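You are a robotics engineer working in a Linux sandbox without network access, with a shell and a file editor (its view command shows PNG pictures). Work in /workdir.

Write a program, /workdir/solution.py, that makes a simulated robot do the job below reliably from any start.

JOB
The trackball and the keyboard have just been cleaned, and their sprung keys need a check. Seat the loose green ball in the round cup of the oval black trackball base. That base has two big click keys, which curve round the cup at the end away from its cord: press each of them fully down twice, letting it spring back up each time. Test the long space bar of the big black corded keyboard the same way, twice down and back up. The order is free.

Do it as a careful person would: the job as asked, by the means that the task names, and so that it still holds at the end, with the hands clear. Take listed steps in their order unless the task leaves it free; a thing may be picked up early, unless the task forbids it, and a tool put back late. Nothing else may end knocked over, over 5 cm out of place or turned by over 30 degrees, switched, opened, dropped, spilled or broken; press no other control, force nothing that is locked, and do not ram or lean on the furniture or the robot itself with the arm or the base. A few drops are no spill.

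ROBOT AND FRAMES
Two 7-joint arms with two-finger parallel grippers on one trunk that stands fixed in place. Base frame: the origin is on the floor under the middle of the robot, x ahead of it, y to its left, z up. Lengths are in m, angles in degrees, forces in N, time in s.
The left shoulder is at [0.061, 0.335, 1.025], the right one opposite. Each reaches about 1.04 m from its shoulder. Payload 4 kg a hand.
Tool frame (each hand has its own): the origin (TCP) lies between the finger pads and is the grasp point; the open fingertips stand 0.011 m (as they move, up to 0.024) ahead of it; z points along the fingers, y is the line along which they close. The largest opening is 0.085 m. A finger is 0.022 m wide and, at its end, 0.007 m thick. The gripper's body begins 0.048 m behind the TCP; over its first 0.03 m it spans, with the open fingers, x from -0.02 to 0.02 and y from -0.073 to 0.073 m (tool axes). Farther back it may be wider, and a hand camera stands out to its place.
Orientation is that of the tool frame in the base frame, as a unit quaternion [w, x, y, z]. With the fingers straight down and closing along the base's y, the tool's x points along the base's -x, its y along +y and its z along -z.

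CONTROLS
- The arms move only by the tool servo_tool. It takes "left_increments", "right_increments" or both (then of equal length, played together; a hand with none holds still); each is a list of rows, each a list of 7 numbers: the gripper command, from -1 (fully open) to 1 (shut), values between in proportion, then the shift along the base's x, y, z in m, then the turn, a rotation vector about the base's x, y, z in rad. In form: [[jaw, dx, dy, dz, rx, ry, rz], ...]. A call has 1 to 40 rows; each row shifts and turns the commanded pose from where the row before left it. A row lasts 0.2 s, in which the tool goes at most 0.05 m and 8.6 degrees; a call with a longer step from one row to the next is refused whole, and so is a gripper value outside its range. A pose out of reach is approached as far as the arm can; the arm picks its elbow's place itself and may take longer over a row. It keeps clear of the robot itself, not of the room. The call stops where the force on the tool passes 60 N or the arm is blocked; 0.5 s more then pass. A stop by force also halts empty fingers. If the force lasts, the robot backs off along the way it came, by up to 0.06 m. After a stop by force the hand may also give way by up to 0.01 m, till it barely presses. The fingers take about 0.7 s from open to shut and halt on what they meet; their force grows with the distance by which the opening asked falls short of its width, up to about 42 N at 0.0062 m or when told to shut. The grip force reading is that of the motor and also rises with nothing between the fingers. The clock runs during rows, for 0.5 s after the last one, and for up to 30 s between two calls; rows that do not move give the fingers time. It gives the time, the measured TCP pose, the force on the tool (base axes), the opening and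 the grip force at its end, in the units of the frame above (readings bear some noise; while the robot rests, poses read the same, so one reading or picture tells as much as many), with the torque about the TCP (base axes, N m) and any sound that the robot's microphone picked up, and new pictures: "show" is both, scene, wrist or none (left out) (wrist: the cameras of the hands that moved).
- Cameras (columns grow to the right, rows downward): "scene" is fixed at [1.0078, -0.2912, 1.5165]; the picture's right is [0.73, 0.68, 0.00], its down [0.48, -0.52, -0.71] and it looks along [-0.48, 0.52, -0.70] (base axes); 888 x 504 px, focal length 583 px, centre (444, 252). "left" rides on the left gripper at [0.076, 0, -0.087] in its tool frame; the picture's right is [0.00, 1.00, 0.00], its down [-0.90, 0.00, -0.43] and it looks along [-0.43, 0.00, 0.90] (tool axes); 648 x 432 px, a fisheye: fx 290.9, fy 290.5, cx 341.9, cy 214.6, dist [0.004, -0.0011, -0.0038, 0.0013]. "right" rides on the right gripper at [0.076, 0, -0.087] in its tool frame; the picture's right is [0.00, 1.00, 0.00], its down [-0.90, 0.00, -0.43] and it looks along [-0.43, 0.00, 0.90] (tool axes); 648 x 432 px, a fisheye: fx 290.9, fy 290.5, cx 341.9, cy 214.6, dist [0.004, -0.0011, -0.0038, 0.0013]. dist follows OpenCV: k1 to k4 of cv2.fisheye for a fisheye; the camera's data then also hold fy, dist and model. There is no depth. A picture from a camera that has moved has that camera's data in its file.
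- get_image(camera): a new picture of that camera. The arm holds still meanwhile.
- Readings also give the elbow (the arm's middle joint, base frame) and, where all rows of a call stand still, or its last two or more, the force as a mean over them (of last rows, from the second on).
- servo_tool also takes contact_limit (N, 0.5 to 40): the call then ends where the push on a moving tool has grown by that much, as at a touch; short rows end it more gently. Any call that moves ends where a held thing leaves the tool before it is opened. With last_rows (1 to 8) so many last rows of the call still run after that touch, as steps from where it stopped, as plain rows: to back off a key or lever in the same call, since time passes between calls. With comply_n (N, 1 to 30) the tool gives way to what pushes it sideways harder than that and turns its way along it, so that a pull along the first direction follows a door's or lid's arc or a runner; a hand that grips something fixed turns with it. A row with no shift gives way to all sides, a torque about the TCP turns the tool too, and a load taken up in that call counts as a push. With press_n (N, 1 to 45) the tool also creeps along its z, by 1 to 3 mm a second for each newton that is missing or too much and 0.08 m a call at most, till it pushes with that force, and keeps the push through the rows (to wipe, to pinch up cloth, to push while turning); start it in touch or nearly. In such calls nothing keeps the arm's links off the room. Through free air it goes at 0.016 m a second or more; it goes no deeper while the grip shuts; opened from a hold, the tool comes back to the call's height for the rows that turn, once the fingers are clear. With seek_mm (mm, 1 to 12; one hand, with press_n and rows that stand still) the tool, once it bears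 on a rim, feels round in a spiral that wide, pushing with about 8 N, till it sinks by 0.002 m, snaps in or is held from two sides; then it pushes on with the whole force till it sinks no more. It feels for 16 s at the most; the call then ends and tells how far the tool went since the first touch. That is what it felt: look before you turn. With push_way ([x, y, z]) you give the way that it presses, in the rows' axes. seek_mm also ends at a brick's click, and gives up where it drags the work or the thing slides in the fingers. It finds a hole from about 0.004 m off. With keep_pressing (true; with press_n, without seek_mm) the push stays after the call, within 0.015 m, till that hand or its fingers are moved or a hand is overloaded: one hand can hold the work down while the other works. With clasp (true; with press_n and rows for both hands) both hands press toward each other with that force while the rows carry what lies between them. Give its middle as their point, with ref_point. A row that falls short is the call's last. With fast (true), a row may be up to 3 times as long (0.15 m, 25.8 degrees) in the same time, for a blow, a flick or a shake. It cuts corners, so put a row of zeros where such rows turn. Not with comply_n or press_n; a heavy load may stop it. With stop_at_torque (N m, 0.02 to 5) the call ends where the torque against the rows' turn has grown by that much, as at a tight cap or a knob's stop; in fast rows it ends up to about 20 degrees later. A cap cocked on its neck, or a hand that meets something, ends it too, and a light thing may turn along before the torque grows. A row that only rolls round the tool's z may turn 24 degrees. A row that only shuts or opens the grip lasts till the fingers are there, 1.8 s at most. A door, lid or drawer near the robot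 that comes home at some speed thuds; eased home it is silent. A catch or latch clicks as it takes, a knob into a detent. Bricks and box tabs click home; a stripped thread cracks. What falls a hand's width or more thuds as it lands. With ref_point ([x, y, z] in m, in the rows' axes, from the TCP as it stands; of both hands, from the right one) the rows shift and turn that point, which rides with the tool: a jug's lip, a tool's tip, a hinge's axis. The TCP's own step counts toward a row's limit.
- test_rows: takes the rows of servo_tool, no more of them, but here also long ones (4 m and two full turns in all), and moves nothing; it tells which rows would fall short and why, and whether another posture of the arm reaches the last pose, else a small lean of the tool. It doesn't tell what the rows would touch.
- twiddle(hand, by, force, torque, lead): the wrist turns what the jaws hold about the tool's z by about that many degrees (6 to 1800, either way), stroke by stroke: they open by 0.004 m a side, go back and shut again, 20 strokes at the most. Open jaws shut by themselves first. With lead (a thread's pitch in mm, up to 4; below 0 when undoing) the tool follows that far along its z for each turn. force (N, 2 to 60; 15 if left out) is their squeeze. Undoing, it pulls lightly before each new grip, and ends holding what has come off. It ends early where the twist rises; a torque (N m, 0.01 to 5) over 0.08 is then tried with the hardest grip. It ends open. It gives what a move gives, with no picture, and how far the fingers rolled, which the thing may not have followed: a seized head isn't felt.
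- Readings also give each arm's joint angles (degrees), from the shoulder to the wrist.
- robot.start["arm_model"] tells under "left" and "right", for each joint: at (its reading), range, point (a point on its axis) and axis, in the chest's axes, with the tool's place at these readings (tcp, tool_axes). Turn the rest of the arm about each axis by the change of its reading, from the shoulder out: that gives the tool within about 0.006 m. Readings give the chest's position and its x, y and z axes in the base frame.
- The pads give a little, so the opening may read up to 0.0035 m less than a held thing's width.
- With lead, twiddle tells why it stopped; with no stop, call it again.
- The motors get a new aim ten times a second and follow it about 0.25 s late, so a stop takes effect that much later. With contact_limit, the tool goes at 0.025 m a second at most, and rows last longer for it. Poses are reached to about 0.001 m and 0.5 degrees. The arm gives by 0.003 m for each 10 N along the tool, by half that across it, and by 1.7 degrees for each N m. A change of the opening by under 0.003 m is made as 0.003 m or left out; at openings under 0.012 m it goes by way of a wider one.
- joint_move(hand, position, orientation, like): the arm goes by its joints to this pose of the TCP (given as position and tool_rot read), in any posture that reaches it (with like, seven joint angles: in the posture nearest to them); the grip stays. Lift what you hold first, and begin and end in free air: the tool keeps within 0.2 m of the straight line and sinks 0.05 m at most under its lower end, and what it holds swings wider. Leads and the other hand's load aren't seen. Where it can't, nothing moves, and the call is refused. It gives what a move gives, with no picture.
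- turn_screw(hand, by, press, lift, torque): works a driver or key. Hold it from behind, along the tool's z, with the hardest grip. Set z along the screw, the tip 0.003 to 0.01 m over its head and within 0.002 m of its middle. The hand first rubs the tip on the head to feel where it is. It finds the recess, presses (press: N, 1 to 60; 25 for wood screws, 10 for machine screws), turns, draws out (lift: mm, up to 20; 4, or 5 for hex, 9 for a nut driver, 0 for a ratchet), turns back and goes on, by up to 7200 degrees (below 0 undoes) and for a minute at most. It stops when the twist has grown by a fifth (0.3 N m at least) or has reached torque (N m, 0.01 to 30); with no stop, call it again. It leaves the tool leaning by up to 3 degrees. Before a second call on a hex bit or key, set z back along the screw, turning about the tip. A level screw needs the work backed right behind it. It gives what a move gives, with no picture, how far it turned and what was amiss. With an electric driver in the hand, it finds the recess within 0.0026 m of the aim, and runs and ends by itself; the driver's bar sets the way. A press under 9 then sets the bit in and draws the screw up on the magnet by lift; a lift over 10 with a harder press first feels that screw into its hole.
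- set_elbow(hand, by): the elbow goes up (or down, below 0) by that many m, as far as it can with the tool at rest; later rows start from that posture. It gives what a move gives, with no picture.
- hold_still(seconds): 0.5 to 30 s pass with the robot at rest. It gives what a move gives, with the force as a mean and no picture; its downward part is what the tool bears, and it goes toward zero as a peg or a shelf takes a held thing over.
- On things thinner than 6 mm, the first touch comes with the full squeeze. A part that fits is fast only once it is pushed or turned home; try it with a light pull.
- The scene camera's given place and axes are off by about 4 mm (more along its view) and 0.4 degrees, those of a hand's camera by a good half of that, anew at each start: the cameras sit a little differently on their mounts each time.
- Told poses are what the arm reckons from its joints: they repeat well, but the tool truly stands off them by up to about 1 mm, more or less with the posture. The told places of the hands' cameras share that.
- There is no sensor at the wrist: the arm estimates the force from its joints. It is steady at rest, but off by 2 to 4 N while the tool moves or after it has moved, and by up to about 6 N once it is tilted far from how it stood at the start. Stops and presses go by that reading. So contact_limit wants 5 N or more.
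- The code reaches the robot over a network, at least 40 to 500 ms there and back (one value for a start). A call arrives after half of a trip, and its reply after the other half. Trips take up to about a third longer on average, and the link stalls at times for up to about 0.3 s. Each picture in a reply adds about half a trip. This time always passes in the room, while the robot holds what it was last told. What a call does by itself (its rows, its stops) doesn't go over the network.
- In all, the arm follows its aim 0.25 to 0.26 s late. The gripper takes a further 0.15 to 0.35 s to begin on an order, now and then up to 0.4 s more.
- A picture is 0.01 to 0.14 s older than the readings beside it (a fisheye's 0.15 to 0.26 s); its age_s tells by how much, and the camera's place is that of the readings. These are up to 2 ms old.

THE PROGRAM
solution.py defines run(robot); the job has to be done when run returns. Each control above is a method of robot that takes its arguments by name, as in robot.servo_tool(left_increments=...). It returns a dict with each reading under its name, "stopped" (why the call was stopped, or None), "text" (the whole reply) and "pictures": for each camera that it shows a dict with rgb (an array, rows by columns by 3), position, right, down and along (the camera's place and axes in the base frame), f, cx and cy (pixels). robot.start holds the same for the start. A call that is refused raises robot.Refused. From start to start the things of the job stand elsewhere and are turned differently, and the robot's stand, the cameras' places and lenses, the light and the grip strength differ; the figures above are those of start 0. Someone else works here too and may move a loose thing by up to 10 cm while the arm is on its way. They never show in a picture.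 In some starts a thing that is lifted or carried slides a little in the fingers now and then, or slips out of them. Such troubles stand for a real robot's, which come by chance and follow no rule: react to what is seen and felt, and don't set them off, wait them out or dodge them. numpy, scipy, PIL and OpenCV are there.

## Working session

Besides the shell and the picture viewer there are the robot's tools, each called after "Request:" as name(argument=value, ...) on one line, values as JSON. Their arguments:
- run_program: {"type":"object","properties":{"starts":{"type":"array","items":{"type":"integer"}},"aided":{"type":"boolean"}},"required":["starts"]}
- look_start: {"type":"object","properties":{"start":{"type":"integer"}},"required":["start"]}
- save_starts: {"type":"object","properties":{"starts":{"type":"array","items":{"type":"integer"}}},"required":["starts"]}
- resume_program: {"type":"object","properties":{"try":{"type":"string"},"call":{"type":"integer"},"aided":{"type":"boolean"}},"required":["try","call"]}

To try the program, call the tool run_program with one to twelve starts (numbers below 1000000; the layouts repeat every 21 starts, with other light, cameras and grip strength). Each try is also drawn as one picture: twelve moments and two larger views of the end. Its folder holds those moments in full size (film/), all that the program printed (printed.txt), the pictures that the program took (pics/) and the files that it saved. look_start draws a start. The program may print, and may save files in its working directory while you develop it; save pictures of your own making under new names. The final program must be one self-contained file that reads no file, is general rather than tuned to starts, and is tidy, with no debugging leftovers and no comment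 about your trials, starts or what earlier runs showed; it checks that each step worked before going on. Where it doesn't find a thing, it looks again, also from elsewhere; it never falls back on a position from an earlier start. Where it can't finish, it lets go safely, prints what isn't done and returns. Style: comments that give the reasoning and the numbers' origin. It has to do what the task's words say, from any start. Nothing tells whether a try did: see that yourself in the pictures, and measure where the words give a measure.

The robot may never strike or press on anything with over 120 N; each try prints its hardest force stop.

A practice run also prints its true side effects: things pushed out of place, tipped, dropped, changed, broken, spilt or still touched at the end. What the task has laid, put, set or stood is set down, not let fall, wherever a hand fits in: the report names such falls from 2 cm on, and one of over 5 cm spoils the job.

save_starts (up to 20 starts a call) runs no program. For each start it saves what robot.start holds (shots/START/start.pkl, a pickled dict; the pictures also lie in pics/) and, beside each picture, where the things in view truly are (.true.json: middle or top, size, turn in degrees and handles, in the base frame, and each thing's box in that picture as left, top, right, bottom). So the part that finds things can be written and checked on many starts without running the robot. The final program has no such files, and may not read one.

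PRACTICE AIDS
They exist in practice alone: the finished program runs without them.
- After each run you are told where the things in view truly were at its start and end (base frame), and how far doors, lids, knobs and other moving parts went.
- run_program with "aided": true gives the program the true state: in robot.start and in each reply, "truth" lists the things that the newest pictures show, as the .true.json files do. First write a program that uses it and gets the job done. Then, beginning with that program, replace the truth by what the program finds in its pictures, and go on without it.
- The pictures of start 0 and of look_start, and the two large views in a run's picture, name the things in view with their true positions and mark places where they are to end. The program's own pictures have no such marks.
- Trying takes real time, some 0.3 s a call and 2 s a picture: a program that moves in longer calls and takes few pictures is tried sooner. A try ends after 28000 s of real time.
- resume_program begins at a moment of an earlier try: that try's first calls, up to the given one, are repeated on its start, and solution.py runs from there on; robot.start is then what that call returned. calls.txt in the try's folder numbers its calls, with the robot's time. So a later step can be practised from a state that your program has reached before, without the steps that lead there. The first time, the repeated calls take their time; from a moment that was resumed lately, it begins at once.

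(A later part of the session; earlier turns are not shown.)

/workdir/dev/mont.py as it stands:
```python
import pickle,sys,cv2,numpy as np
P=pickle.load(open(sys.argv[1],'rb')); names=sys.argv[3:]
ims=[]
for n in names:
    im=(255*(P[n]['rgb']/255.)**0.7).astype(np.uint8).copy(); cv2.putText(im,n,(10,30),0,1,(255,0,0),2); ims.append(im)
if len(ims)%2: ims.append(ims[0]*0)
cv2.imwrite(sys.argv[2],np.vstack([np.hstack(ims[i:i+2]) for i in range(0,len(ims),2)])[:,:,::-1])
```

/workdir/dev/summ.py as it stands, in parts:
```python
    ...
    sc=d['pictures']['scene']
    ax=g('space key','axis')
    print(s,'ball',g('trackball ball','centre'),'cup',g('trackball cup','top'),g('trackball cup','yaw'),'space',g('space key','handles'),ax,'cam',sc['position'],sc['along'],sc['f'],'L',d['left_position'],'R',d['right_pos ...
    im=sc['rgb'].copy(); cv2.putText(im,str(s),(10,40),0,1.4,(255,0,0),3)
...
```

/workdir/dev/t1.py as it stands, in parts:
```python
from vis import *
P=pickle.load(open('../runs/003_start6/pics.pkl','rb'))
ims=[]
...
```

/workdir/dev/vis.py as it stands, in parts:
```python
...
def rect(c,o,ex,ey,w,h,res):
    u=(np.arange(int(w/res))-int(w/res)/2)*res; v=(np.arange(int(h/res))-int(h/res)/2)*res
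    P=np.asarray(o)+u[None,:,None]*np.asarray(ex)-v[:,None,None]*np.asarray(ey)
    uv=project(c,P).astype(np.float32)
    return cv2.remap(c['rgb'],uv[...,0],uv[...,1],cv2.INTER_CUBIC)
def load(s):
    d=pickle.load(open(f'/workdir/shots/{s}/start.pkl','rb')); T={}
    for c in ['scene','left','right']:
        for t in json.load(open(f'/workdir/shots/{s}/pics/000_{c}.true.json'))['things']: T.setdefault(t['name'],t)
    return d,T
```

View /workdir/dev/a.png

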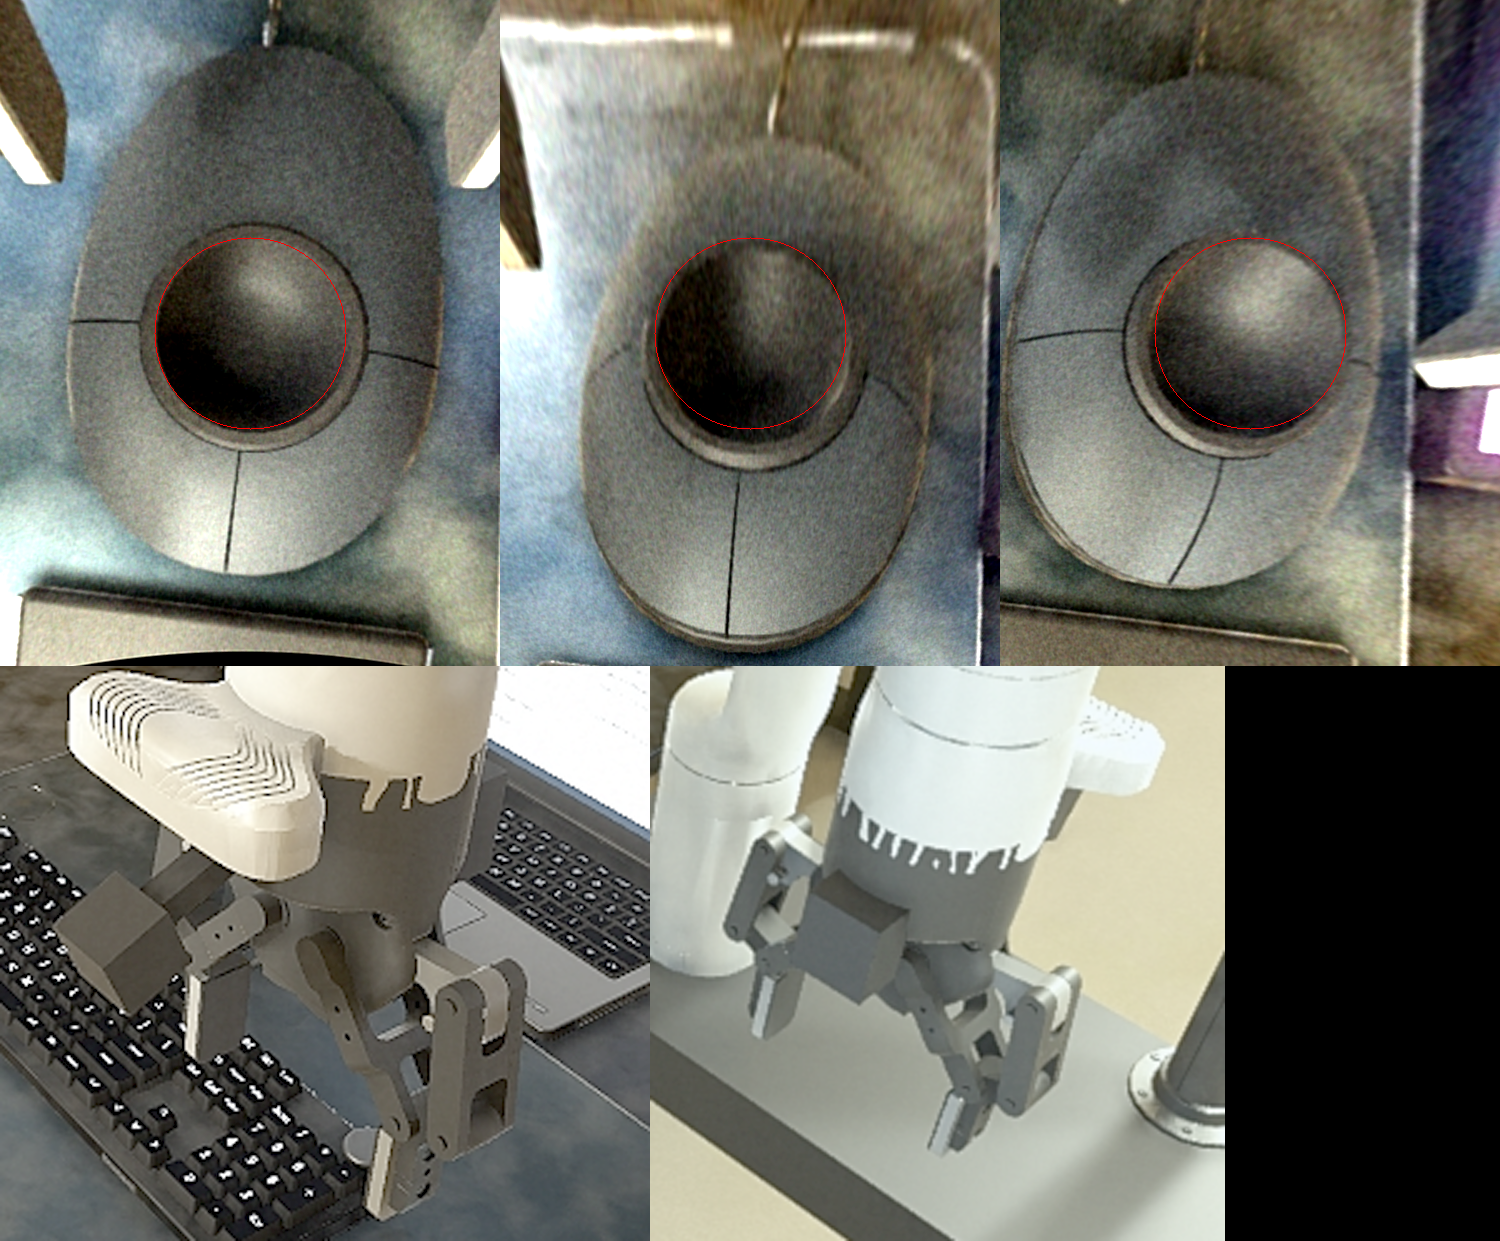

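```bash
cd /workdir/dev; cat > t2.py <<'E'
from vis import *
P=pickle.load(open('../runs/003_start6/pics.pkl','rb'))
a=np.radians(-7); ex=np.array([np.cos(a),np.sin(a),0]); ey=np.array([-np.sin(a),np.cos(a),0]); ez=np.array([0,0,1.])
def grid(im,res,step=0.01):
    h,w=im.shape[:2]; im=im.copy(); o=im.copy()
    for k in range(-20,21):
        x=int(round(w/2+k*step/res)); y=int(round(h/2+k*step/res)); c=(255,0,0) if k==0 else (0,255,255)
        cv2.line(o,(x,0),(x,h),c,1); cv2.line(o,(0,y),(w,y),c,1)
    return cv2.addWeighted(im,0.8,o,0.2,0)
f=lambda im:np.clip((im.astype(float)-15)*3,0,255).astype(np.uint8)
res=0.00025
c=np.array([0.674,-0.532,0.784])
A=grid(f(rect(P['tb4'],c,ex,ez,0.2,0.06,res)),res)
B=grid(f(rect(P['tb3'],c,ey,ez,0.2,0.06,res)),res)
C=grid(f(rect(P['tb2'],c+[0,0,-0.011],ex,ey,0.2,0.14,res)),res)
cv2.imwrite('a.png',np.vstack([A,B,C])[:,:,::-1])
ims=[]
for n in ['kb0','kb1']:
    b=np.array([0.06,0,1.]); 
    ims.append(rect(P[n],[0.62,-0.145,0.793+0.047*0.055],[0,-1,0],[1,0,0.055],0.48,0.17,0.0003))
cv2.imwrite('b.png',(255*(np.vstack(ims)/255.)**0.7).astype(np.uint8)[:,:,::-1])
K={}
for s in range(40):
    d,T=load(s)
    sp=np.array(T['space key']['handles'][0]); yaw=np.radians(T['trackball cup']['yaw']-1.5)
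    u=np.array([np.cos(yaw),np.sin(yaw),0]); v=np.array([-np.sin(yaw),np.cos(yaw),0])
    for n,t in T.items():
        if 'handles' in t and 'pad ' not in n.replace('keypad',''):
            q=np.array(t['handles'][0])-sp; K.setdefault(n,[]).append([q@u,q@v,q[2]])
for n,v in sorted(K.items(),key=lambda kv:(round(np.mean(kv[1],0)[1]/0.019),np.mean(kv[1],0)[0])): print(n[:-4],(np.mean(v,0)*1000).round(1),len(v),end='; ')
E
python3 t2.py
```

```text
control [-119.    -0.1    0. ] 10; system [-95.3   0.2   0. ] 17; alt [-71.2   0.    0. ] 20; space [0. 0. 0.] 40; second alt [71.6  0.1  0. ] 13; function [95.  -0.3  0. ] 6; keypad zero [241.1   0.3   0. ] 1; keypad dot [269.1   0.    0. ] 1; shift [-109.2   19.     1. ] 8; letter z [-78.7  19.    1. ] 17; letter x [-59.5  19.2   1. ] 24; letter c [-40.4  18.9   1. ] 26; letter v [-21.3  19.    1. ] 30; letter b [-2.1 19.   1. ] 22; letter n [16.7 19.2  1. ] 23; letter m [35.5 19.   1. ] 17; comma [54.7 19.   1. ] 13; dot [73.6 18.9  1. ] 6; slash [92.7 18.9  1. ] 4; keypad one [231.6  19.1   1. ] 1; keypad two [250.6  18.6   1. ] 1; keypad three [269.6  19.1   1. ] 1; keypad enter [287.8   9.5   1. ] 1; letter a [-88.1  38.    2. ] 10; letter s [-69.  38.   2.] 12; letter d [-49.7  38.1   2. ] 17; letter f [-30.7  38.    2. ] 12; letter g [-11.7  37.9   2. ] 14; letter h [ 7.2 38.1  2. ] 12; letter j [25.9 38.   2. ] 11; letter k [45.1 38.   2. ] 9; letter l [63.9 37.7  2. ] 4; semicolon [83.2 38.3  2. ] 2; keypad five [250.1  37.6   2. ] 1; keypad six [269.1  38.1   2. ] 1; tab [-116.8   57.1    3. ] 1; letter q [-92.  57.   3.] 1; letter w [-72.9  56.8   3. ] 1; letter e [-55.   56.8   3. ] 3; letter r [-35.4  57.1   3. ] 5; letter t [-16.3  56.9   3. ] 4; letter y [ 2.8 56.7  3. ] 3; letter u [21.6 57.2  3. ] 3; letter i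 [40.2 56.9  3. ] 2; keypad nine [269.6  57.1   3. ] 1; keypad plus [287.9  47.6   3. ] 1; right click [486.8  63.9  -4. ] 40; backtick [-120.8   76.1    4. ] 1; one [-102.4   75.8    4. ] 2; two [-83.6  76.1   4. ] 3; three [-64.2  76.1   4. ] 3; four [-45.5  76.3   4. ] 2; five [-26.1  76.4   4. ] 2; seven [11.4 76.   4. ] 1; eight [30.6 75.8  4. ] 1; left click [431.1  69.3  -4. ] 40; escape [-121.7   99.9    6. ] 3; f-one [-83.5  99.9   6. ] 3; f-two [-63.9 100.2   6. ] 3; f-three [-44.8 100.    6. ] 3; f-four [-26.   99.8   6. ] 2; f-five [ 2.3 99.8  6. ] 2; f-six [ 22.1 100.3   6. ] 1; 
```

View /workdir/dev/a.png

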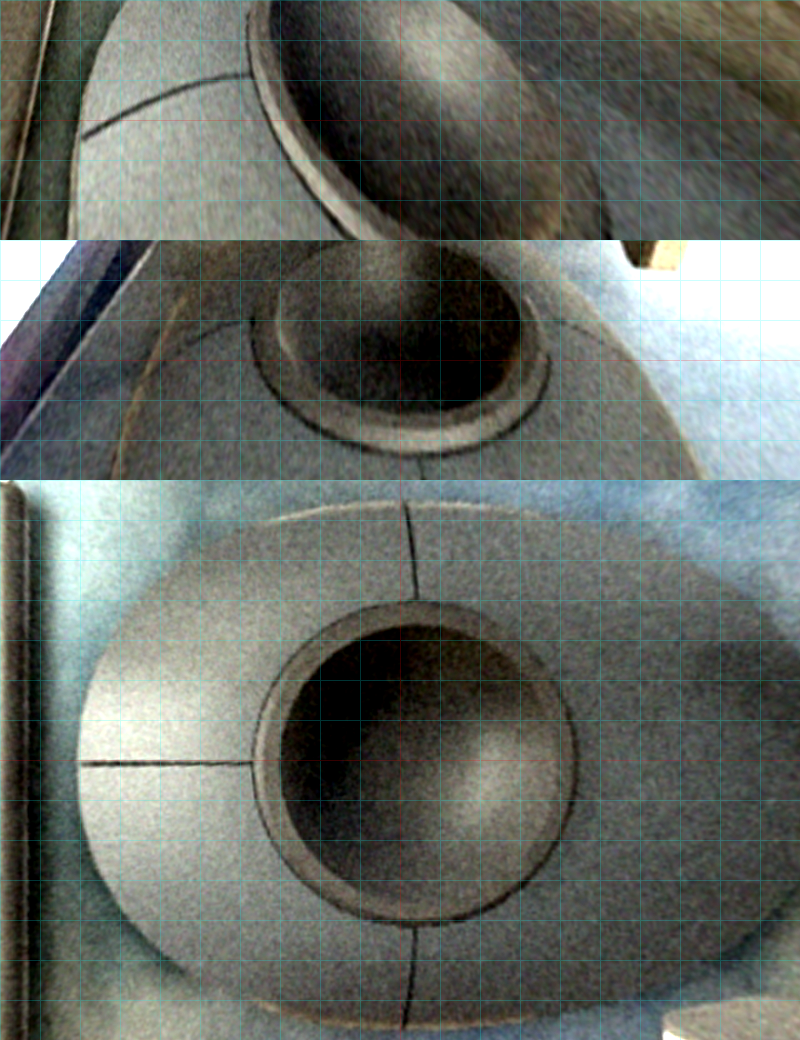

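View /workdir/dev/b.png

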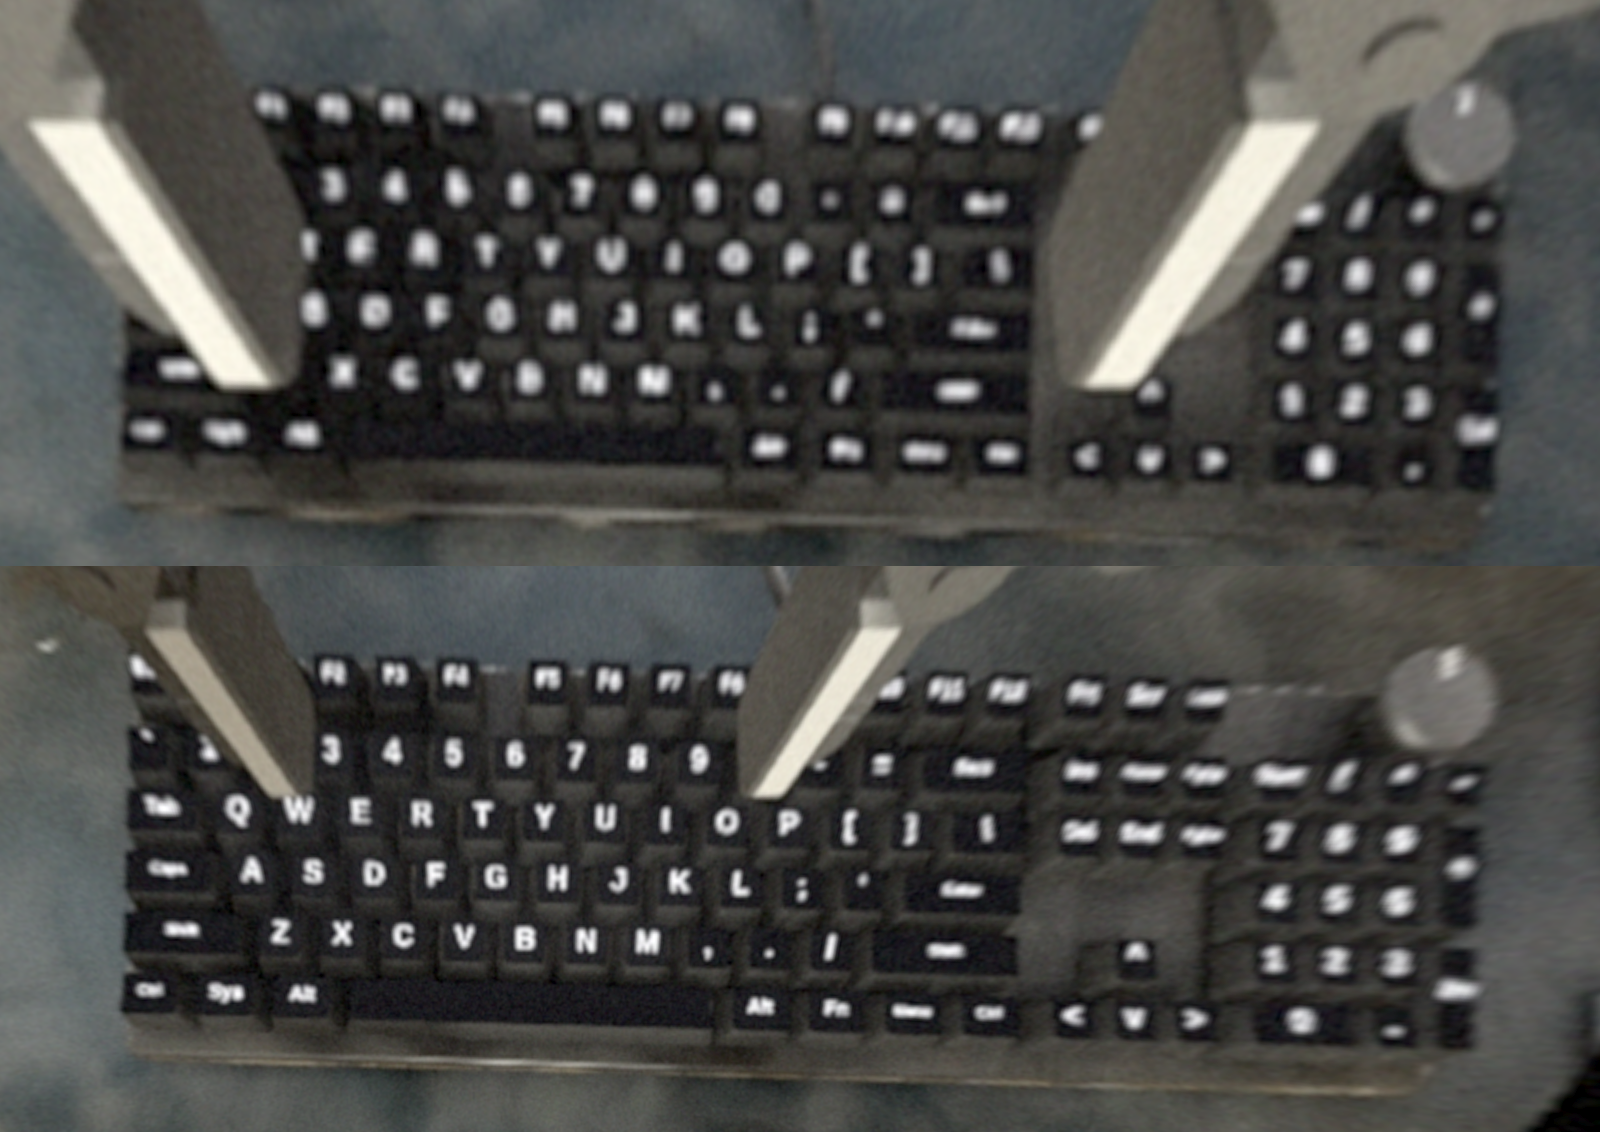

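```bash
cd /workdir; cat > dev/base2.py <<'E'
import numpy as np, cv2, pickle
from scipy.spatial.transform import Rotation as Rot
np.set_printoptions(precision=4,suppress=True,linewidth=200)
UP=np.array([0,0,1.])
CAM=np.array([0.076,0,-0.087])
def R_of(q): return Rot.from_quat([q[1],q[2],q[3],q[0]]).as_matrix()
def toolR(psi,lean):
    return Rot.from_rotvec([lean[1],-lean[0],0]).as_matrix()@Rot.from_euler('z',psi).as_matrix()@np.diag([1.,-1,-1])
def wrap(a): return (a+np.pi)%(2*np.pi)-np.pi
class H:
    def __init__(s,robot,side):
        s.r=robot; s.side=side; s.jaw=-1; o=robot.start; m=o['arm_model'][side]
        s.sh=np.array(o['chest position'])+m['point'][1]
        s.psi=s.az(o[side+'_position'])+np.radians(m['at'][6])*m['axis'][6][2]
        s.take(o)
    def az(s,p): return np.arctan2(p[1]-s.sh[1],p[0]-s.sh[0])
    def take(s,o):
        s.o=o; s.p=np.array(o[s.side+'_position']); s.R=R_of(o[s.side+'_tool_rot']); s.f=np.array(o[s.side+'_force'])
        z=s.R[:,2]; s.lean=z[:2]/max(np.hypot(*z[:2]),1e-9)*np.arccos(np.clip(-z[2],-1,1))
        x=Rot.from_rotvec([-s.lean[1],s.lean[0],0]).apply(s.R[:,0]); s.psi+=wrap(np.arctan2(x[1],x[0])-s.psi)
        return o
    def lean_for(s,p,least=0,reach=0.70):
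        a=s.az(p); u=np.array([np.cos(a),np.sin(a)])
        for t in np.radians(np.arange(least,60)):
            w=np.array(p)-0.3095*np.array([*(u*np.sin(t)),-np.cos(t)])
            if np.linalg.norm(w-s.sh)<reach: break
        return u*t
    def rows(s,rows,tag='',**k):
        o=s.take(s.r.servo_tool(**{s.side+'_increments':[[float(x) for x in r] for r in rows]},**k))
        extra={k:v for k,v in o.items() if k not in('text','truth','pictures','stopped','time_s') and not k.startswith(('left_','right_','chest'))}
        print(tag,'t',o['time_s'],'p',s.p,'psi %.1f lean %.1f'%(np.degrees(s.psi),np.degrees(np.linalg.norm(s.lean))),'f',s.f,o.get(s.side+'_mean force'),'w',o[s.side+'_width'],o[s.side+'_grasp_force'],o[s.side+'_joint angles'],o['stopped'],extra, [(t['name'],t['now']) for t in o.get('truth',[]) if abs(t.get('now',0))>1e-5])
        return o
    def go(s,p,psi=None,lean=None,step=0.04,tag='go',**k):
        psi=s.psi if psi is None else psi; lean=s.lean if lean is None else np.array(lean)
        d=np.array(p)-s.p
        n=int(max(1,np.ceil(np.linalg.norm(d)/step),np.ceil(np.degrees(abs(psi-s.psi)+np.linalg.norm(lean-s.lean))/8)))
        Rs=[toolR(s.psi+(psi-s.psi)*i/n,s.lean+(lean-s.lean)*i/n) for i in range(n+1)]
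        rows=[[s.jaw,*(d/n),*Rot.from_matrix(Rs[i+1]@Rs[i].T).as_rotvec()] for i in range(n)]
        for i in range(0,n,40): o=s.rows(rows[i:i+40],tag=tag,**k)
        print('    err',(s.p-p)*1000,'rot',np.degrees(Rot.from_matrix(Rs[-1]@s.R.T).magnitude()).round(2))
        return o
    def grip(s,j):
        s.jaw=j; return s.rows([[j,0,0,0,0,0,0]]*2,tag='grip')
    def pic(s):
        o=s.r.get_image(camera=s.side); s.o=o
        return o['pictures'][s.side]
    def look(s,p,dist,psi=None,least=25):
        if psi is None: psi=s.az(p)
        a=s.az(p)
        for t in np.radians(np.arange(least,60)):
            lean=t*np.array([np.cos(a),np.sin(a)]); R=toolR(psi,lean)
            tcp=np.array(p)-dist*(R@np.array([-np.sin(0.3),0,np.cos(0.3)]))-R@CAM
            if np.linalg.norm(tcp-0.3095*R[:,2]-s.sh)<0.70: break
        s.go(tcp,psi,lean,tag='look')
        return s.pic()
def truth(o):
    return {x['name']:x for x in o['truth']}
E
cat dev/base2.py > solution.py; cat >> solution.py <<'E'
def run(robot):
    T=truth(robot.start)
    cup=np.array(T['trackball cup']['top']); sp=np.array(T['space key']['handles'][0]); yaw=np.radians(T['trackball cup']['yaw']-1.5)
    hs=[H(robot,'left'),H(robot,'right')]
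    hs.sort(key=lambda h:np.linalg.norm(h.sh-cup)); h,o=hs
    pics={}
    o.go([0.33,o.sh[1]*1.2,1.1],tag='park')
    h.take(o.o)
    pics['scene']=robot.get_image(camera='scene')['pictures']['scene']
    h.go(h.p,h.az(h.p),tag='roll')
    pics['tb0']=h.look(cup+[0,0,0.025],0.28)
    pics['tb1']=h.look(cup+[0,0,0.025],0.19)
    h.grip(1)
    for key in ['left click key','right click key']:
        k=np.array(T[key]['handles'][0]); lean=h.lean_for(k+[0,0,0.03]); psi=h.az(k); R=toolR(psi,lean)
        tcp=k-R@np.array([-0.011,0,0.024])
        h.go(tcp+[0,0,0.04],psi,lean)
        h.go(tcp+[0,0,0.01],psi,lean,step=0.01)
        pics[key]=h.pic()
        for st in (0.001,0.002):
            h.rows([[1,0,0,-st,0,0,0]]*int(0.025/st),tag='PRESS',contact_limit=6)
            print('   depth',(h.p-tcp)*1000); print(h.o['text'][-400:])
            h.rows([[1,0,0,0,0,0,0]]*2,tag='hold')
            h.go(tcp+[0,0,0.01],psi,lean,step=0.01)
        pics[key+'s']=robot.get_image(camera='scene')['pictures']['scene']
        h.go(tcp+[0,0,0.05],psi,lean)
    h.go(h.p+[0,0,0.05]); h.grip(-1)
    b=np.array(T['trackball ball']['centre'])
    psi=yaw+np.pi/2; psi=h.az(b)+wrap(psi-h.az(b))
    pics['b0']=h.look(b,0.2,psi,least=0)
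    b=np.array(truth(h.o)['trackball ball']['centre'])
    lean=h.lean_for(b); R=toolR(psi,lean); off=np.array([0,0,0.010])
    h.go(b-R@off+[0,0,0.06],psi,lean); pics['b1']=h.pic()
    h.go(b-R@off,psi,lean,step=0.015); pics['b2']=h.pic()
    h.grip(1); pics['b3']=h.pic(); print(truth(h.o)['trackball ball'])
    h.go(h.p+[0,0,0.07],step=0.02); pics['b4']=h.pic(); print(truth(h.o)['trackball ball'])
    seat=cup+[0,0,0.0275]; lean=h.lean_for(seat); psi=h.az(seat); R=toolR(psi,lean)
    h.go(seat-R@off+[0,0,0.06],psi,lean,step=0.03); pics['b5']=h.pic(); print(truth(h.o)['trackball ball'])
    h.go(seat-R@off+[0,0,0.02],psi,lean,step=0.01)
    h.rows([[1,0,0,-0.001,0,0,0]]*25,tag='SEAT',contact_limit=5); pics['b6']=h.pic(); print(truth(h.o)['trackball ball'])
    pics['seats']=robot.get_image(camera='scene')['pictures']['scene']
    h.rows([[1,0,0,0.002,0,0,0]])
    h.grip(-0.6); pics['b7']=h.pic(); print(truth(h.o)['trackball ball'])
    h.go(h.p+[0,0,0.08],step=0.02); h.grip(-1)
    pics['b8']=h.look(seat,0.19)
    psi=h.az(sp)+wrap(yaw-h.az(sp))
    if abs(psi-h.az(sp))>np.pi/2: psi=h.az(sp)+wrap(yaw+np.pi-h.az(sp))
    pics['k0']=h.look(sp+0.04*np.array([-np.sin(yaw),np.cos(yaw),0]),0.25,h.az(sp)+wrap(yaw+np.pi/2-h.az(sp)),least=15)
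    pics['k1']=h.look(sp,0.2,psi,least=0)
    h.grip(1)
    tcp=sp+[0,0,0.024]-0.002*np.array([-np.sin(yaw),np.cos(yaw),0])
    h.go(tcp+[0,0,0.04],psi,[0,0]); pics['k2']=h.pic()
    h.go(tcp+[0,0,0.01],psi,[0,0],step=0.01); pics['k3']=h.pic()
    for st in (0.001,0.002):
        h.rows([[1,0,0,-st,0,0,0]]*int(0.025/st),tag='PRESS',contact_limit=6)
        print('   depth',(h.p-tcp)*1000)
        h.rows([[1,0,0,0,0,0,0]]*2,tag='hold')
        pics['k4']=h.pic()
        h.go(tcp+[0,0,0.01],psi,[0,0],step=0.01)
    h.go(tcp+[0,0,0.15])
    pickle.dump(pics,open('pics.pkl','wb'))
E
```

```text
(no output)
```

Request:
run_program(starts=[2], aided=true)

```text
start 2: the program ran to its end; ended at 95 s after 73 calls; force stops 0; side effects: none; picture: runs/004_start2/film.png
truly, at the start (base frame, m): trackball ball middle [0.467, 0.372, 0.791], turned 93.0 degrees; trackball cup top [0.958, 0.137, 0.775], turned -45.0 degrees; right click key middle [0.948, 0.092, 0.783], slid to -0.0 (shut 0.0, open 0.001); left click key middle [0.912, 0.138, 0.783], slid to -0.0 (shut 0.0, open 0.001); space key middle [0.558, 0.395, 0.788], slid to -0.0 (shut 0.0, open 0.004); alt key middle [0.508, 0.447, 0.788], slid to -0.0 (shut 0.0, open 0.004); system key middle [0.492, 0.464, 0.788], slid to -0.0 (shut 0.0, open 0.004); letter z key middle [0.517, 0.465, 0.789], slid to -0.0 (shut 0.0, open 0.004); letter x key middle [0.53, 0.451, 0.789], slid to -0.0 (shut 0.0, open 0.004); control key middle [0.476, 0.481, 0.788], slid to -0.0 (shut 0.0, open 0.004); letter c key middle [0.544, 0.438, 0.789], slid to -0.0 (shut 0.0, open 0.004); shift key middle [0.496, 0.488, 0.789], slid to -0.0 (shut 0.0, open 0.004); letter s key middle [0.538, 0.471, 0.79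], slid to -0.0 (shut 0.0, open 0.004); letter a key middle [0.525, 0.485, 0.79], slid to -0.0 (shut 0.0, open 0.004); letter v key middle [0.557, 0.424, 0.789], slid to -0.0 (shut 0.0, open 0.004); letter d key middle [0.551, 0.458, 0.79], slid to -0.0 (shut 0.0, open 0.004)
truly, at the end (base frame, m): trackball ball middle [0.958, 0.137, 0.802], turned 47.0 degrees; trackball cup top [0.959, 0.137, 0.775], turned -45.0 degrees; right click key middle [0.948, 0.092, 0.783], slid to -0.0 (shut 0.0, open 0.001); left click key middle [0.912, 0.138, 0.783], slid to -0.0 (shut 0.0, open 0.001); space key middle [0.558, 0.395, 0.788], slid to -0.0 (shut 0.0, open 0.004); letter b key middle [0.57, 0.41, 0.789], slid to -0.0 (shut 0.0, open 0.004); letter n key middle [0.583, 0.396, 0.789], slid to -0.0 (shut 0.0, open 0.004); letter v key middle [0.557, 0.424, 0.789], slid to -0.0 (shut 0.0, open 0.004); letter h key middle [0.59, 0.416, 0.79], slid to -0.0 (shut 0.0, open 0.004); letter g key middle [0.577, 0.43, 0.79], slid to -0.0 (shut 0.0, open 0.004); letter m key middle [0.596, 0.382, 0.789], slid to -0.0 (shut 0.0, open 0.004); letter j key middle [0.603, 0.402, 0.79], slid to -0.0 (shut 0.0, open 0.004); letter c key middle [0.544, 0.438, 0.789], slid to -0.0 (shut 0.0, open 0.004); letter f key middle [0.564, 0.444, 0.79], slid to -0.0 (shut 0.0, open 0.004); letter y key middle [0.601, 0.433, 0.791], slid to -0.0 (shut 0.0, open 0.004); letter t key middle [0.588, 0.447, 0.791], slid to -0.0 (shut 0.0, open 0.004)
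truly, parts that move: right click key slides from 0 (shut) to 1 (open) mm: -0 at the start, -0 to 1.2 on the way, -0 at the end; left click key slides from 0 (shut) to 1 (open) mm: -0 at the start, -0 to 1.2 on the way, -0 at the end; space key slides from 0 (shut) to 4 (open) mm: -0 at the start, -0 to 4 on the way, -0 at the end; alt key slides from 0 (shut) to 4 (open) mm: -0 at the start, -0 to -0 on the way, -0 at the end; system key slides from 0 (shut) to 4 (open) mm: -0 at the start, -0 to -0 on the way, -0 at the end; letter z key slides from 0 (shut) to 4 (open) mm: -0 at the start, -0 to -0 on the way, -0 at the end; letter x key slides from 0 (shut) to 4 (open) mm: -0 at the start, -0 to -0 on the way, -0 at the end; control key slides from 0 (shut) to 4 (open) mm: -0 at the start, -0 to -0 on the way, -0 at the end
80.0]} []
    err [-0.0493  0.1767 -0.9   ] rot 0.46
PRESS t 87.6 p [0.556  0.3939 0.8128] psi -46.1 lean 0.1 f [-0.3 -0.8  1.3] None w 0.0 29.7 [-8.6, 41.0, -1.7, 93.5, 1.4, 45.5, 52.5] stopped in row 19 (left hand): the force on the tool changed by as much as was asked; the commanded pose now lies on the row's line, as far along as the tool got {"left joints allow a turn about the tool's z of": [170.0, -280.0], 'heard': 'click', 'stopped in row 19 (left hand)': "the force on the tool changed by as much as was asked; the commanded pose now lies on the row's line, as far along as the tool got"} [('space key', 0.004)]
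   depth [ 0.4507  0.2767 -4.2   ]
hold t 88.5 p [0.556  0.3939 0.8128] psi -46.1 lean 0.1 f [-0.5 -0.9  0.9] [-0.44, -0.93, 0.99] w 0.0 30.5 [-8.6, 41.0, -1.7, 93.5, 1.4, 45.5, 52.5] None {"left joints allow a turn about the tool's z of": [170.0, -280.0]} [('space key', 0.004)]
go t 89.6 p [0.5555 0.3934 0.8268] psi -46.7 lean 0.5 f [-0.3 -1.4 -0.9] None w 0.0 30.0 [-8.2, 39.7, -1.6, 92.9, 1.9, 47.5, 52.3] None {"left joints allow a turn about the tool's z of": [170.0, -280.0]} []
    err [-0.0493 -0.2233 -0.2   ] rot 0.51
PRESS t 92.1 p [0.5552 0.3934 0.8128] psi -46.7 lean 0.4 f [ 0.6 -0.3  2.4] None w 0.0 29.9 [-8.2, 41.0, -1.6, 93.5, 2.0, 45.6, 52.2] stopped in row 9 (left hand): the force on the tool changed by as much as was asked; the commanded pose now lies on the row's line, as far along as the tool got {"left joints allow a turn about the tool's z of": [170.0, -280.0], 'heard': 'click', 'stopped in row 9 (left hand)': "the force on the tool changed by as much as was asked; the commanded pose now lies on the row's line, as far along as the tool got"} [('space key', 0.004)]
   depth [-0.3493 -0.2233 -4.2   ]
hold t 93.0 p [0.5552 0.3934 0.8129] psi -46.7 lean 0.5 f [ 0.4 -0.1  2.3] [0.53, -0.2, 2.24] w 0.0 29.7 [-8.2, 41.0, -1.6, 93.5, 2.0, 45.6, 52.2] None {"left joints allow a turn about the tool's z of": [170.0, -280.0]} [('space key', 0.004)]
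go t 94.1 p [0.5554 0.3941 0.8268] psi -46.6 lean 0.1 f [ 1.3 -0.5  0.3] None w 0.0 29.7 [-8.9, 39.7, -2.1, 92.9, 1.7, 47.5, 52.8] None {"left joints allow a turn about the tool's z of": [170.0, -280.0]} []
    err [-0.1493  0.4767 -0.2   ] rot 0.13
go t 95.5 p [0.5559 0.3934 0.9682] psi -46.6 lean 0.1 f [1.2 0.3 0.3] None w 0.0 29.4 [-9.3, 29.5, -2.9, 81.8, 1.4, 68.7, 52.9] None {"left joints allow a turn about the tool's z of": [170.0, -280.0]} []
    err [ 0.3507 -0.2233  1.2   ] rot 0.16
```

```bash
cd /workdir; grep -v -E "^(left_|right_|chest|left joints|stopped in|the force)" runs/004_start2/printed.txt | sed -E "s/\{\"left joints allow[^]]*\]//; s/stopped in row ([0-9]+) \(left hand\): the force[^{]*tool got/STOP\1/; s/'stopped in row.*got\"//; s/'size.*//" | cut -c1-220 | head -120; python3 dev/mont.py runs/004_start2/pics.pkl dev/a.png tb0 tb1 b1 b3 b5 b6 b8 k3
```

```text
park t 3.4 p [ 0.33   -0.4016  1.0996] psi 180.1 lean 0.2 f [-1.5  1.6  0.6] None w 0.0851 0.1 [63.7, -16.2, 61.1, 102.3, 13.9, 85.8, 175.5] None {"right joints allow a turn about the tool's z of": [360.0, -50.0]} []
    err [ 0.   -0.44 -0.4 ] rot 0.26
roll t 8.5 p [0.471  0.4138 1.0753] psi 11.0 lean 0.1 f [-2.1  0.4  1. ] None w 0.0851 0.1 [0.9, 14.9, 16.8, 84.0, -4.2, 81.7, 4.9] None } []
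    err [ 0.1 -0.4 -0.4] rot 0.13
look t 12.4 p [0.8733 0.1572 0.9596] psi -12.6 lean 31.0 f [-0.8 -2.4  1.2] None w 0.0851 0.1 [14.3, 58.3, 9.4, 35.6, -10.4, 55.5, 4.6] None } []
    err [0.4251 1.3868 1.412 ] rot 0.16
look t 14.4 p [0.8924 0.1508 0.8683] psi -12.5 lean 32.0 f [ 2.2 -1.7  0. ] None w 0.0851 0.1 [14.4, 64.9, 8.6, 38.5, -10.7, 45.0, 5.1] None } []
    err [-0.2573 -0.6412 -1.3328] rot 0.08
grip t 16.3 p [0.8922 0.151  0.8686] psi -12.5 lean 32.0 f [ 2.6 -1.5 -0.2] [2.28, -1.58, -0.1] w 0.0 29.3 [14.4, 64.9, 8.6, 38.4, -10.7, 45.1, 5.1] None } []
go t 17.2 p [0.9002 0.1309 0.8555] psi -13.4 lean 33.9 f [-0.4 -2.1 -1.6] None w 0.0 29.4 [15.4, 66.7, 8.2, 37.9, -10.9, 42.0, 5.0] None } []
    err [ 0.3791 -0.1176  0.452 ] rot 0.3
go t 18.7 p [0.8998 0.1308 0.8248] psi -13.6 lean 34.2 f [ 0.1 -2.3 -1.1] None w 0.0 29.4 [15.5, 68.2, 7.9, 40.5, -10.9, 37.6, 5.3] None } []
    err [-0.0209 -0.2176 -0.248 ] rot 0.23
PRESS t 22.7 p [0.8995 0.1308 0.8134] psi -13.6 lean 34.2 f [ 0.3 -1.5  1.6] None w 0.0 29.8 [15.5, 69.0, 7.8, 40.8, -10.9, 36.5, 5.4] STOP17"} [('left click key', 0.0012)]
   depth [-0.3209 -0.2176 -1.648 ]
 85.8, 175.4]
heard: click
hold t 23.6 p [0.8995 0.1308 0.8135] psi -13.6 lean 34.2 f [ 0.  -1.5  1.3] [0.06, -1.46, 1.32] w 0.0 29.4 [15.5, 69.0, 7.8, 40.8, -10.9, 36.5, 5.4] None } [('left click key', 0.0012)]
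go t 24.6 p [0.9    0.1316 0.8253] psi -14.1 lean 34.2 f [-0.7 -0.6  0.8] None w 0.0 29.4 [15.2, 68.2, 7.5, 40.3, -10.8, 37.7, 6.0] None } []
    err [0.1791 0.5824 0.252 ] rot 0.4
PRESS t 27.1 p [0.9001 0.1312 0.8138] psi -14.1 lean 34.1 f [-0.2 -1.3  3.3] None w 0.0 30.5 [15.2, 69.1, 7.3, 40.5, -10.8, 36.7, 6.1] STOP10"} [('left click key', 0.0012)]
   depth [ 0.2791  0.1824 -1.248 ]
.8, 175.4]
heard: click
hold t 28.1 p [0.9001 0.1312 0.8138] psi -14.1 lean 34.1 f [-0.3 -1.1  2.7] [-0.21, -1.22, 2.88] w 0.0 29.8 [15.2, 69.1, 7.3, 40.5, -10.8, 36.7, 6.1] None } [('left click key', 0.0012)]
go t 29.0 p [0.9003 0.1306 0.8243] psi -13.4 lean 33.8 f [-0.6 -2.9  0.1] None w 0.0 30.1 [15.3, 68.7, 7.7, 39.0, -10.7, 39.0, 5.1] None } []
    err [ 0.4791 -0.4176 -0.748 ] rot 0.37
go t 30.1 p [0.899  0.1315 0.8662] psi -13.6 lean 34.1 f [ 0.4 -0.9  1.2] None w 0.0 29.7 [15.4, 65.6, 8.1, 38.4, -10.2, 42.3, 4.7] None } []
    err [-0.8209  0.4824  1.152 ] rot 0.17
go t 31.0 p [0.9309 0.0884 0.8526] psi -15.9 lean 43.7 f [-0.2  0.  -1.1] None w 0.0 29.0 [17.3, 68.7, 6.6, 40.0, -10.8, 27.9, 6.0] None } []
    err [ 0.326   0.0074 -1.3054] rot 0.31
go t 32.2 p [0.9306 0.0881 0.8243] psi -16.1 lean 44.2 f [ 1.2 -0.8  0.3] None w 0.0 29.5 [16.8, 70.5, 5.3, 41.8, -11.0, 23.8, 7.4] None } []
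    err [ 0.026  -0.2926  0.3946] rot 0.34
PRESS t 36.1 p [0.9312 0.0876 0.8135] psi -16.3 lean 44.2 f [-0.6 -1.2  2.1] None w 0.0 29.7 [16.8, 71.4, 5.1, 41.6, -11.0, 23.0, 7.5] STOP16"} [('right click key', 0.0012)]
   depth [ 0.626  -0.7926 -0.4054]
, 14.0, 85.8, 175.4]
heard: click
hold t 37.0 p [0.9312 0.0876 0.8136] psi -16.3 lean 44.2 f [-0.7 -1.4  1.8] [-0.59, -1.28, 1.97] w 0.0 29.8 [16.8, 71.4, 5.1, 41.6, -11.0, 23.0, 7.5] None } [('right click key', 0.0012)]
go t 38.0 p [0.9296 0.0892 0.8226] psi -15.8 lean 44.1 f [ 0.4 -2.  -0.9] None w 0.0 29.7 [17.0, 70.4, 5.7, 42.3, -10.9, 23.5, 6.7] None , 'heard': 'click'} []
    err [-0.974   0.8074 -1.3054] rot 0.16
PRESS t 40.5 p [0.9304 0.0882 0.8133] psi -15.6 lean 44.5 f [-0.3 -3.6  1.5] None w 0.0 29.8 [17.0, 71.2, 5.5, 42.5, -10.9, 22.1, 6.8] STOP9"} [('right click key', 0.0012)]
   depth [-0.174  -0.1926 -0.6054]
, 85.8, 175.4]
heard: click
hold t 41.5 p [0.9301 0.0887 0.8133] psi -15.8 lean 44.2 f [ 0.3 -4.7  1.8] [0.19, -4.23, 1.63] w 0.0 29.6 [17.0, 71.2, 5.5, 42.2, -10.9, 22.7, 6.8] None } [('right click key', 0.0012)]
go t 42.6 p [0.9299 0.0885 0.8233] psi -15.8 lean 44.1 f [-0.2 -1.  -0.7] None w 0.0 29.7 [17.1, 70.5, 5.8, 41.9, -10.8, 23.8, 6.5] None } []
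    err [-0.674   0.1074 -0.6054] rot 0.17
go t 43.6 p [0.9313 0.0888 0.8644] psi -15.9 lean 43.7 f [-0.2  1.1 -1.1] None w 0.0 30.1 [17.3, 67.9, 6.6, 39.6, -10.3, 29.2, 5.6] None } []
    err [0.726  0.4074 0.4946] rot 0.39
go t 44.6 p [0.9312 0.0886 0.9143] psi -15.9 lean 43.7 f [ 0.7 -2.4  0.3] None w 0.0 29.4 [17.3, 65.2, 7.2, 36.3, -9.8, 35.1, 4.7] None } []
    err [-0.1 -0.2 -0.1] rot 0.0
grip t 46.3 p [0.9314 0.0888 0.9142] psi -15.9 lean 43.7 f [ 0.8 -2.5  0.2] [0.64, -2.58, 0.27] w 0.0851 0.1 [17.3, 65.2, 7.2, 36.3, -9.8, 35.1, 4.7] None } []
look t 49.9 p [0.455  0.3597 0.8947] psi 43.3 lean 0.3 f [ 0.5 -2.5  0.8] None w 0.0851 0.0 [11.8, 23.0, 22.0, 110.0, -11.4, 48.9, -27.2] None } []
    err [ 0.2559 -0.6696 -0.3673] rot 0.31
go t 50.7 p [0.4672 0.3721 0.86  ] psi 43.7 lean 0.5 f [-1.5 -3.5 -0.6] None w 0.0851 0.1 [9.7, 28.4, 22.2, 109.5, -14.8, 45.2, -23.0] None } []
    err [ 0.2  0.1 -1. ] rot 0.51
go t 52.2 p [0.4671 0.3721 0.8016] psi 43.7 lean 0.1 f [ 0.2 -1.3  1.1] None w 0.0851 0.0 [7.2, 34.7, 18.8, 113.0, -18.7, 35.1, -19.8] None } []
    err [0.1 0.1 0.6] rot 0.22
grip t 54.4 p [0.4666 0.3719 0.8022] psi 43.7 lean 0.5 f [ 1.5 -1.8  1.4] [0.58, -1.33, 1.43] w 0.0549 36.7 [7.3, 34.5, 18.8, 113.5, -18.7, 34.5, -19.8] None } []
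{'name': 'trackball ball', 'centre': [0.467, 0.372, 0.791], 
go t 55.8 p [0.4669 0.3724 0.8724] psi 43.7 lean 0.5 f [-1.6  0.1  1. ] None w 0.0549 36.8 [10.4, 26.7, 22.7, 109.5, -13.8, 46.0, -24.1] None } []
    err [0.3 0.5 0.2] rot 0.0
{'name': 'trackball ball', 'centre': [0.467, 0.372, 0.861], 
go t 60.3 p [0.9511 0.1379 0.8675] psi -12.4 lean 44.7 f [-2.2 -1.5 -1.1] None w 0.0549 36.7 [13.6, 68.7, 5.7, 37.9, -9.1, 28.9, 4.9] None } []
    err [ 0.0045 -0.6259 -2.0711] rot 0.33
{'name': 'trackball ball', 'centre': [0.959, 0.136, 0.86], 
go t 61.7 p [0.9512 0.1388 0.8302] psi -12.4 lean 45.2 f [-1.1 -3.8 -0.4] None w 0.0549 37.1 [13.5, 71.1, 5.3, 39.8, -9.1, 24.2, 5.4] None } []
    err [0.1045 0.2741 0.6289] rot 0.35
SEAT t 65.7 p [0.9515 0.1385 0.8184] psi -12.4 lean 45.2 f [-0.4 -2.8  1.2] None w 0.0549 36.7 [13.3, 72.0, 4.7, 40.0, -9.2, 22.9, 5.8] STOP17"} []
{'name': 'trackball ball', 'centre': [0.959, 0.137, 0.811], 
 t 66.8 p [0.9513 0.1388 0.8198] psi -12.4 lean 45.2 f [-0.4 -3.  -0.7] None w 0.0549 36.6 [13.4, 71.9, 4.9, 40.0, -9.2, 23.1, 5.7] None } []
grip t 68.1 p [0.9515 0.1388 0.8203] psi -12.4 lean 45.2 f [-0.5 -3.   0.3] [-0.42, -3.12, -0.11] w 0.0683 0.1 [13.4, 71.9, 4.8, 40.0, -9.2, 23.1, 5.7] None } []
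{'name': 'trackball ball', 'centre': [0.958, 0.137, 0.802], 
go t 69.7 p [0.9504 0.1391 0.9002] psi -12.6 lean 45.1 f [1.3 0.2 0.1] None w 0.0683 0.1 [13.5, 66.4, 5.7, 37.1, -8.5, 31.6, 4.6] None } []
    err [-1.1  0.3 -0.1] rot 0.2
grip t 71.1 p [0.9507 0.1392 0.9003] psi -12.6 lean 45.2 f [1.4 0.2 0.4] [1.43, 0.23, 0.44] w 0.0851 0.0 [13.5, 66.5, 5.7, 37.2, -8.5, 31.5, 4.6] None } []
look t 72.2 p [0.893  0.151  0.8718] psi -12.5 lean 32.0 f [ 2.5 -0.7  1.3] None w 0.0851 0.0 [13.7, 64.9, 6.2, 37.8, -7.7, 45.6, 3.6] None } []
    err [ 0.3427 -0.4412 -0.3328] rot 0.07
look t 75.3 p [0.545 0.416 0.939] psi 43.6 lean 15.1 f [-0.3  0.9  0.8] None w 0.0851 0.1 [4.1, 21.7, 19.9, 103.9, -13.1, 41.1, -21.3] None } []
    err [-0.776   1.3912 -0.2057] rot 0.39
look t 78.8 p [0.5467 0.4069 0.8971] psi -46.8 lean 0.2 f [ 0.1 -1.5  1.7] None w 0.0851 0.1 [-10.3, 32.9, -1.8, 90.2, 1.1, 56.7, 55.0] None } []
    err [ 1.3304 -0.3559  0.0327] rot 0.36
grip t 80.6 p [0.5469 0.4067 0.8974] psi -46.7 lean 0.3 f [ 0.3 -1.4  1.7] [0.1, -1.4, 1.73] w 0.0 29.8 [-10.3, 32.9, -1.8, 90.2, 1.1, 56.7, 54.9] None } []
go t 81.6 p [0.5548 0.3937 0.8574] psi -46.7 lean 0.1 f [ 0.1 -2.7  1.9] None w 0.0 29.8 [-8.6, 36.9, -1.8, 91.4, 1.3, 51.7, 53.1] None } []
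    err [-0.7493  0.0767  0.4   ] rot 0.2
go t 83.0 p [0.5555 0.3938 0.8261] psi -46.1 lean 0.1 f [-0.3 -1.8  1.3] None w 0.0 29.5 [-8.6, 39.7, -1.7, 92.9, 1.3, 47.5, 52.6] None } []
    err [-0.0493  0.1767 -0.9   ] rot 0.46
PRESS t 87.6 p [0.556  0.3939 0.8128] psi -46.1 lean 0.1 f [-0.3 -0.8  1.3] None w 0.0 29.7 [-8.6, 41.0, -1.7, 93.5, 1.4, 45.5, 52.5] STOP19"} [('space key', 0.004)]
   depth [ 0.4507  0.2767 -4.2   ]
hold t 88.5 p [0.556  0.3939 0.8128] psi -46.1 lean 0.1 f [-0.5 -0.9  0.9] [-0.44, -0.93, 0.99] w 0.0 30.5 [-8.6, 41.0, -1.7, 93.5, 1.4, 45.5, 52.5] None } [('space key', 0.004)]
go t 89.6 p [0.5555 0.3934 0.8268] psi -46.7 lean 0.5 f [-0.3 -1.4 -0.9] None w 0.0 30.0 [-8.2, 39.7, -1.6, 92.9, 1.9, 47.5, 52.3] None } []
    err [-0.0493 -0.2233 -0.2   ] rot 0.51
PRESS t 92.1 p [0.5552 0.3934 0.8128] psi -46.7 lean 0.4 f [ 0.6 -0.3  2.4] None w 0.0 29.9 [-8.2, 41.0, -1.6, 93.5, 2.0, 45.6, 52.2] STOP9"} [('space key', 0.004)]
   depth [-0.3493 -0.2233 -4.2   ]
hold t 93.0 p [0.5552 0.3934 0.8129] psi -46.7 lean 0.5 f [ 0.4 -0.1  2.3] [0.53, -0.2, 2.24] w 0.0 29.7 [-8.2, 41.0, -1.6, 93.5, 2.0, 45.6, 52.2] None } [('space key', 0.004)]
go t 94.1 p [0.5554 0.3941 0.8268] psi -46.6 lean 0.1 f [ 1.3 -0.5  0.3] None w 0.0 29.7 [-8.9, 39.7, -2.1, 92.9, 1.7, 47.5, 52.8] None } []
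    err [-0.1493  0.4767 -0.2   ] rot 0.13
go t 95.5 p [0.5559 0.3934 0.9682] psi -46.6 lean 0.1 f [1.2 0.3 0.3] None w 0.0 29.4 [-9.3, 29.5, -2.9, 81.8, 1.4, 68.7, 52.9] None } []
    err [ 0.3507 -0.2233  1.2   ] rot 0.16
```

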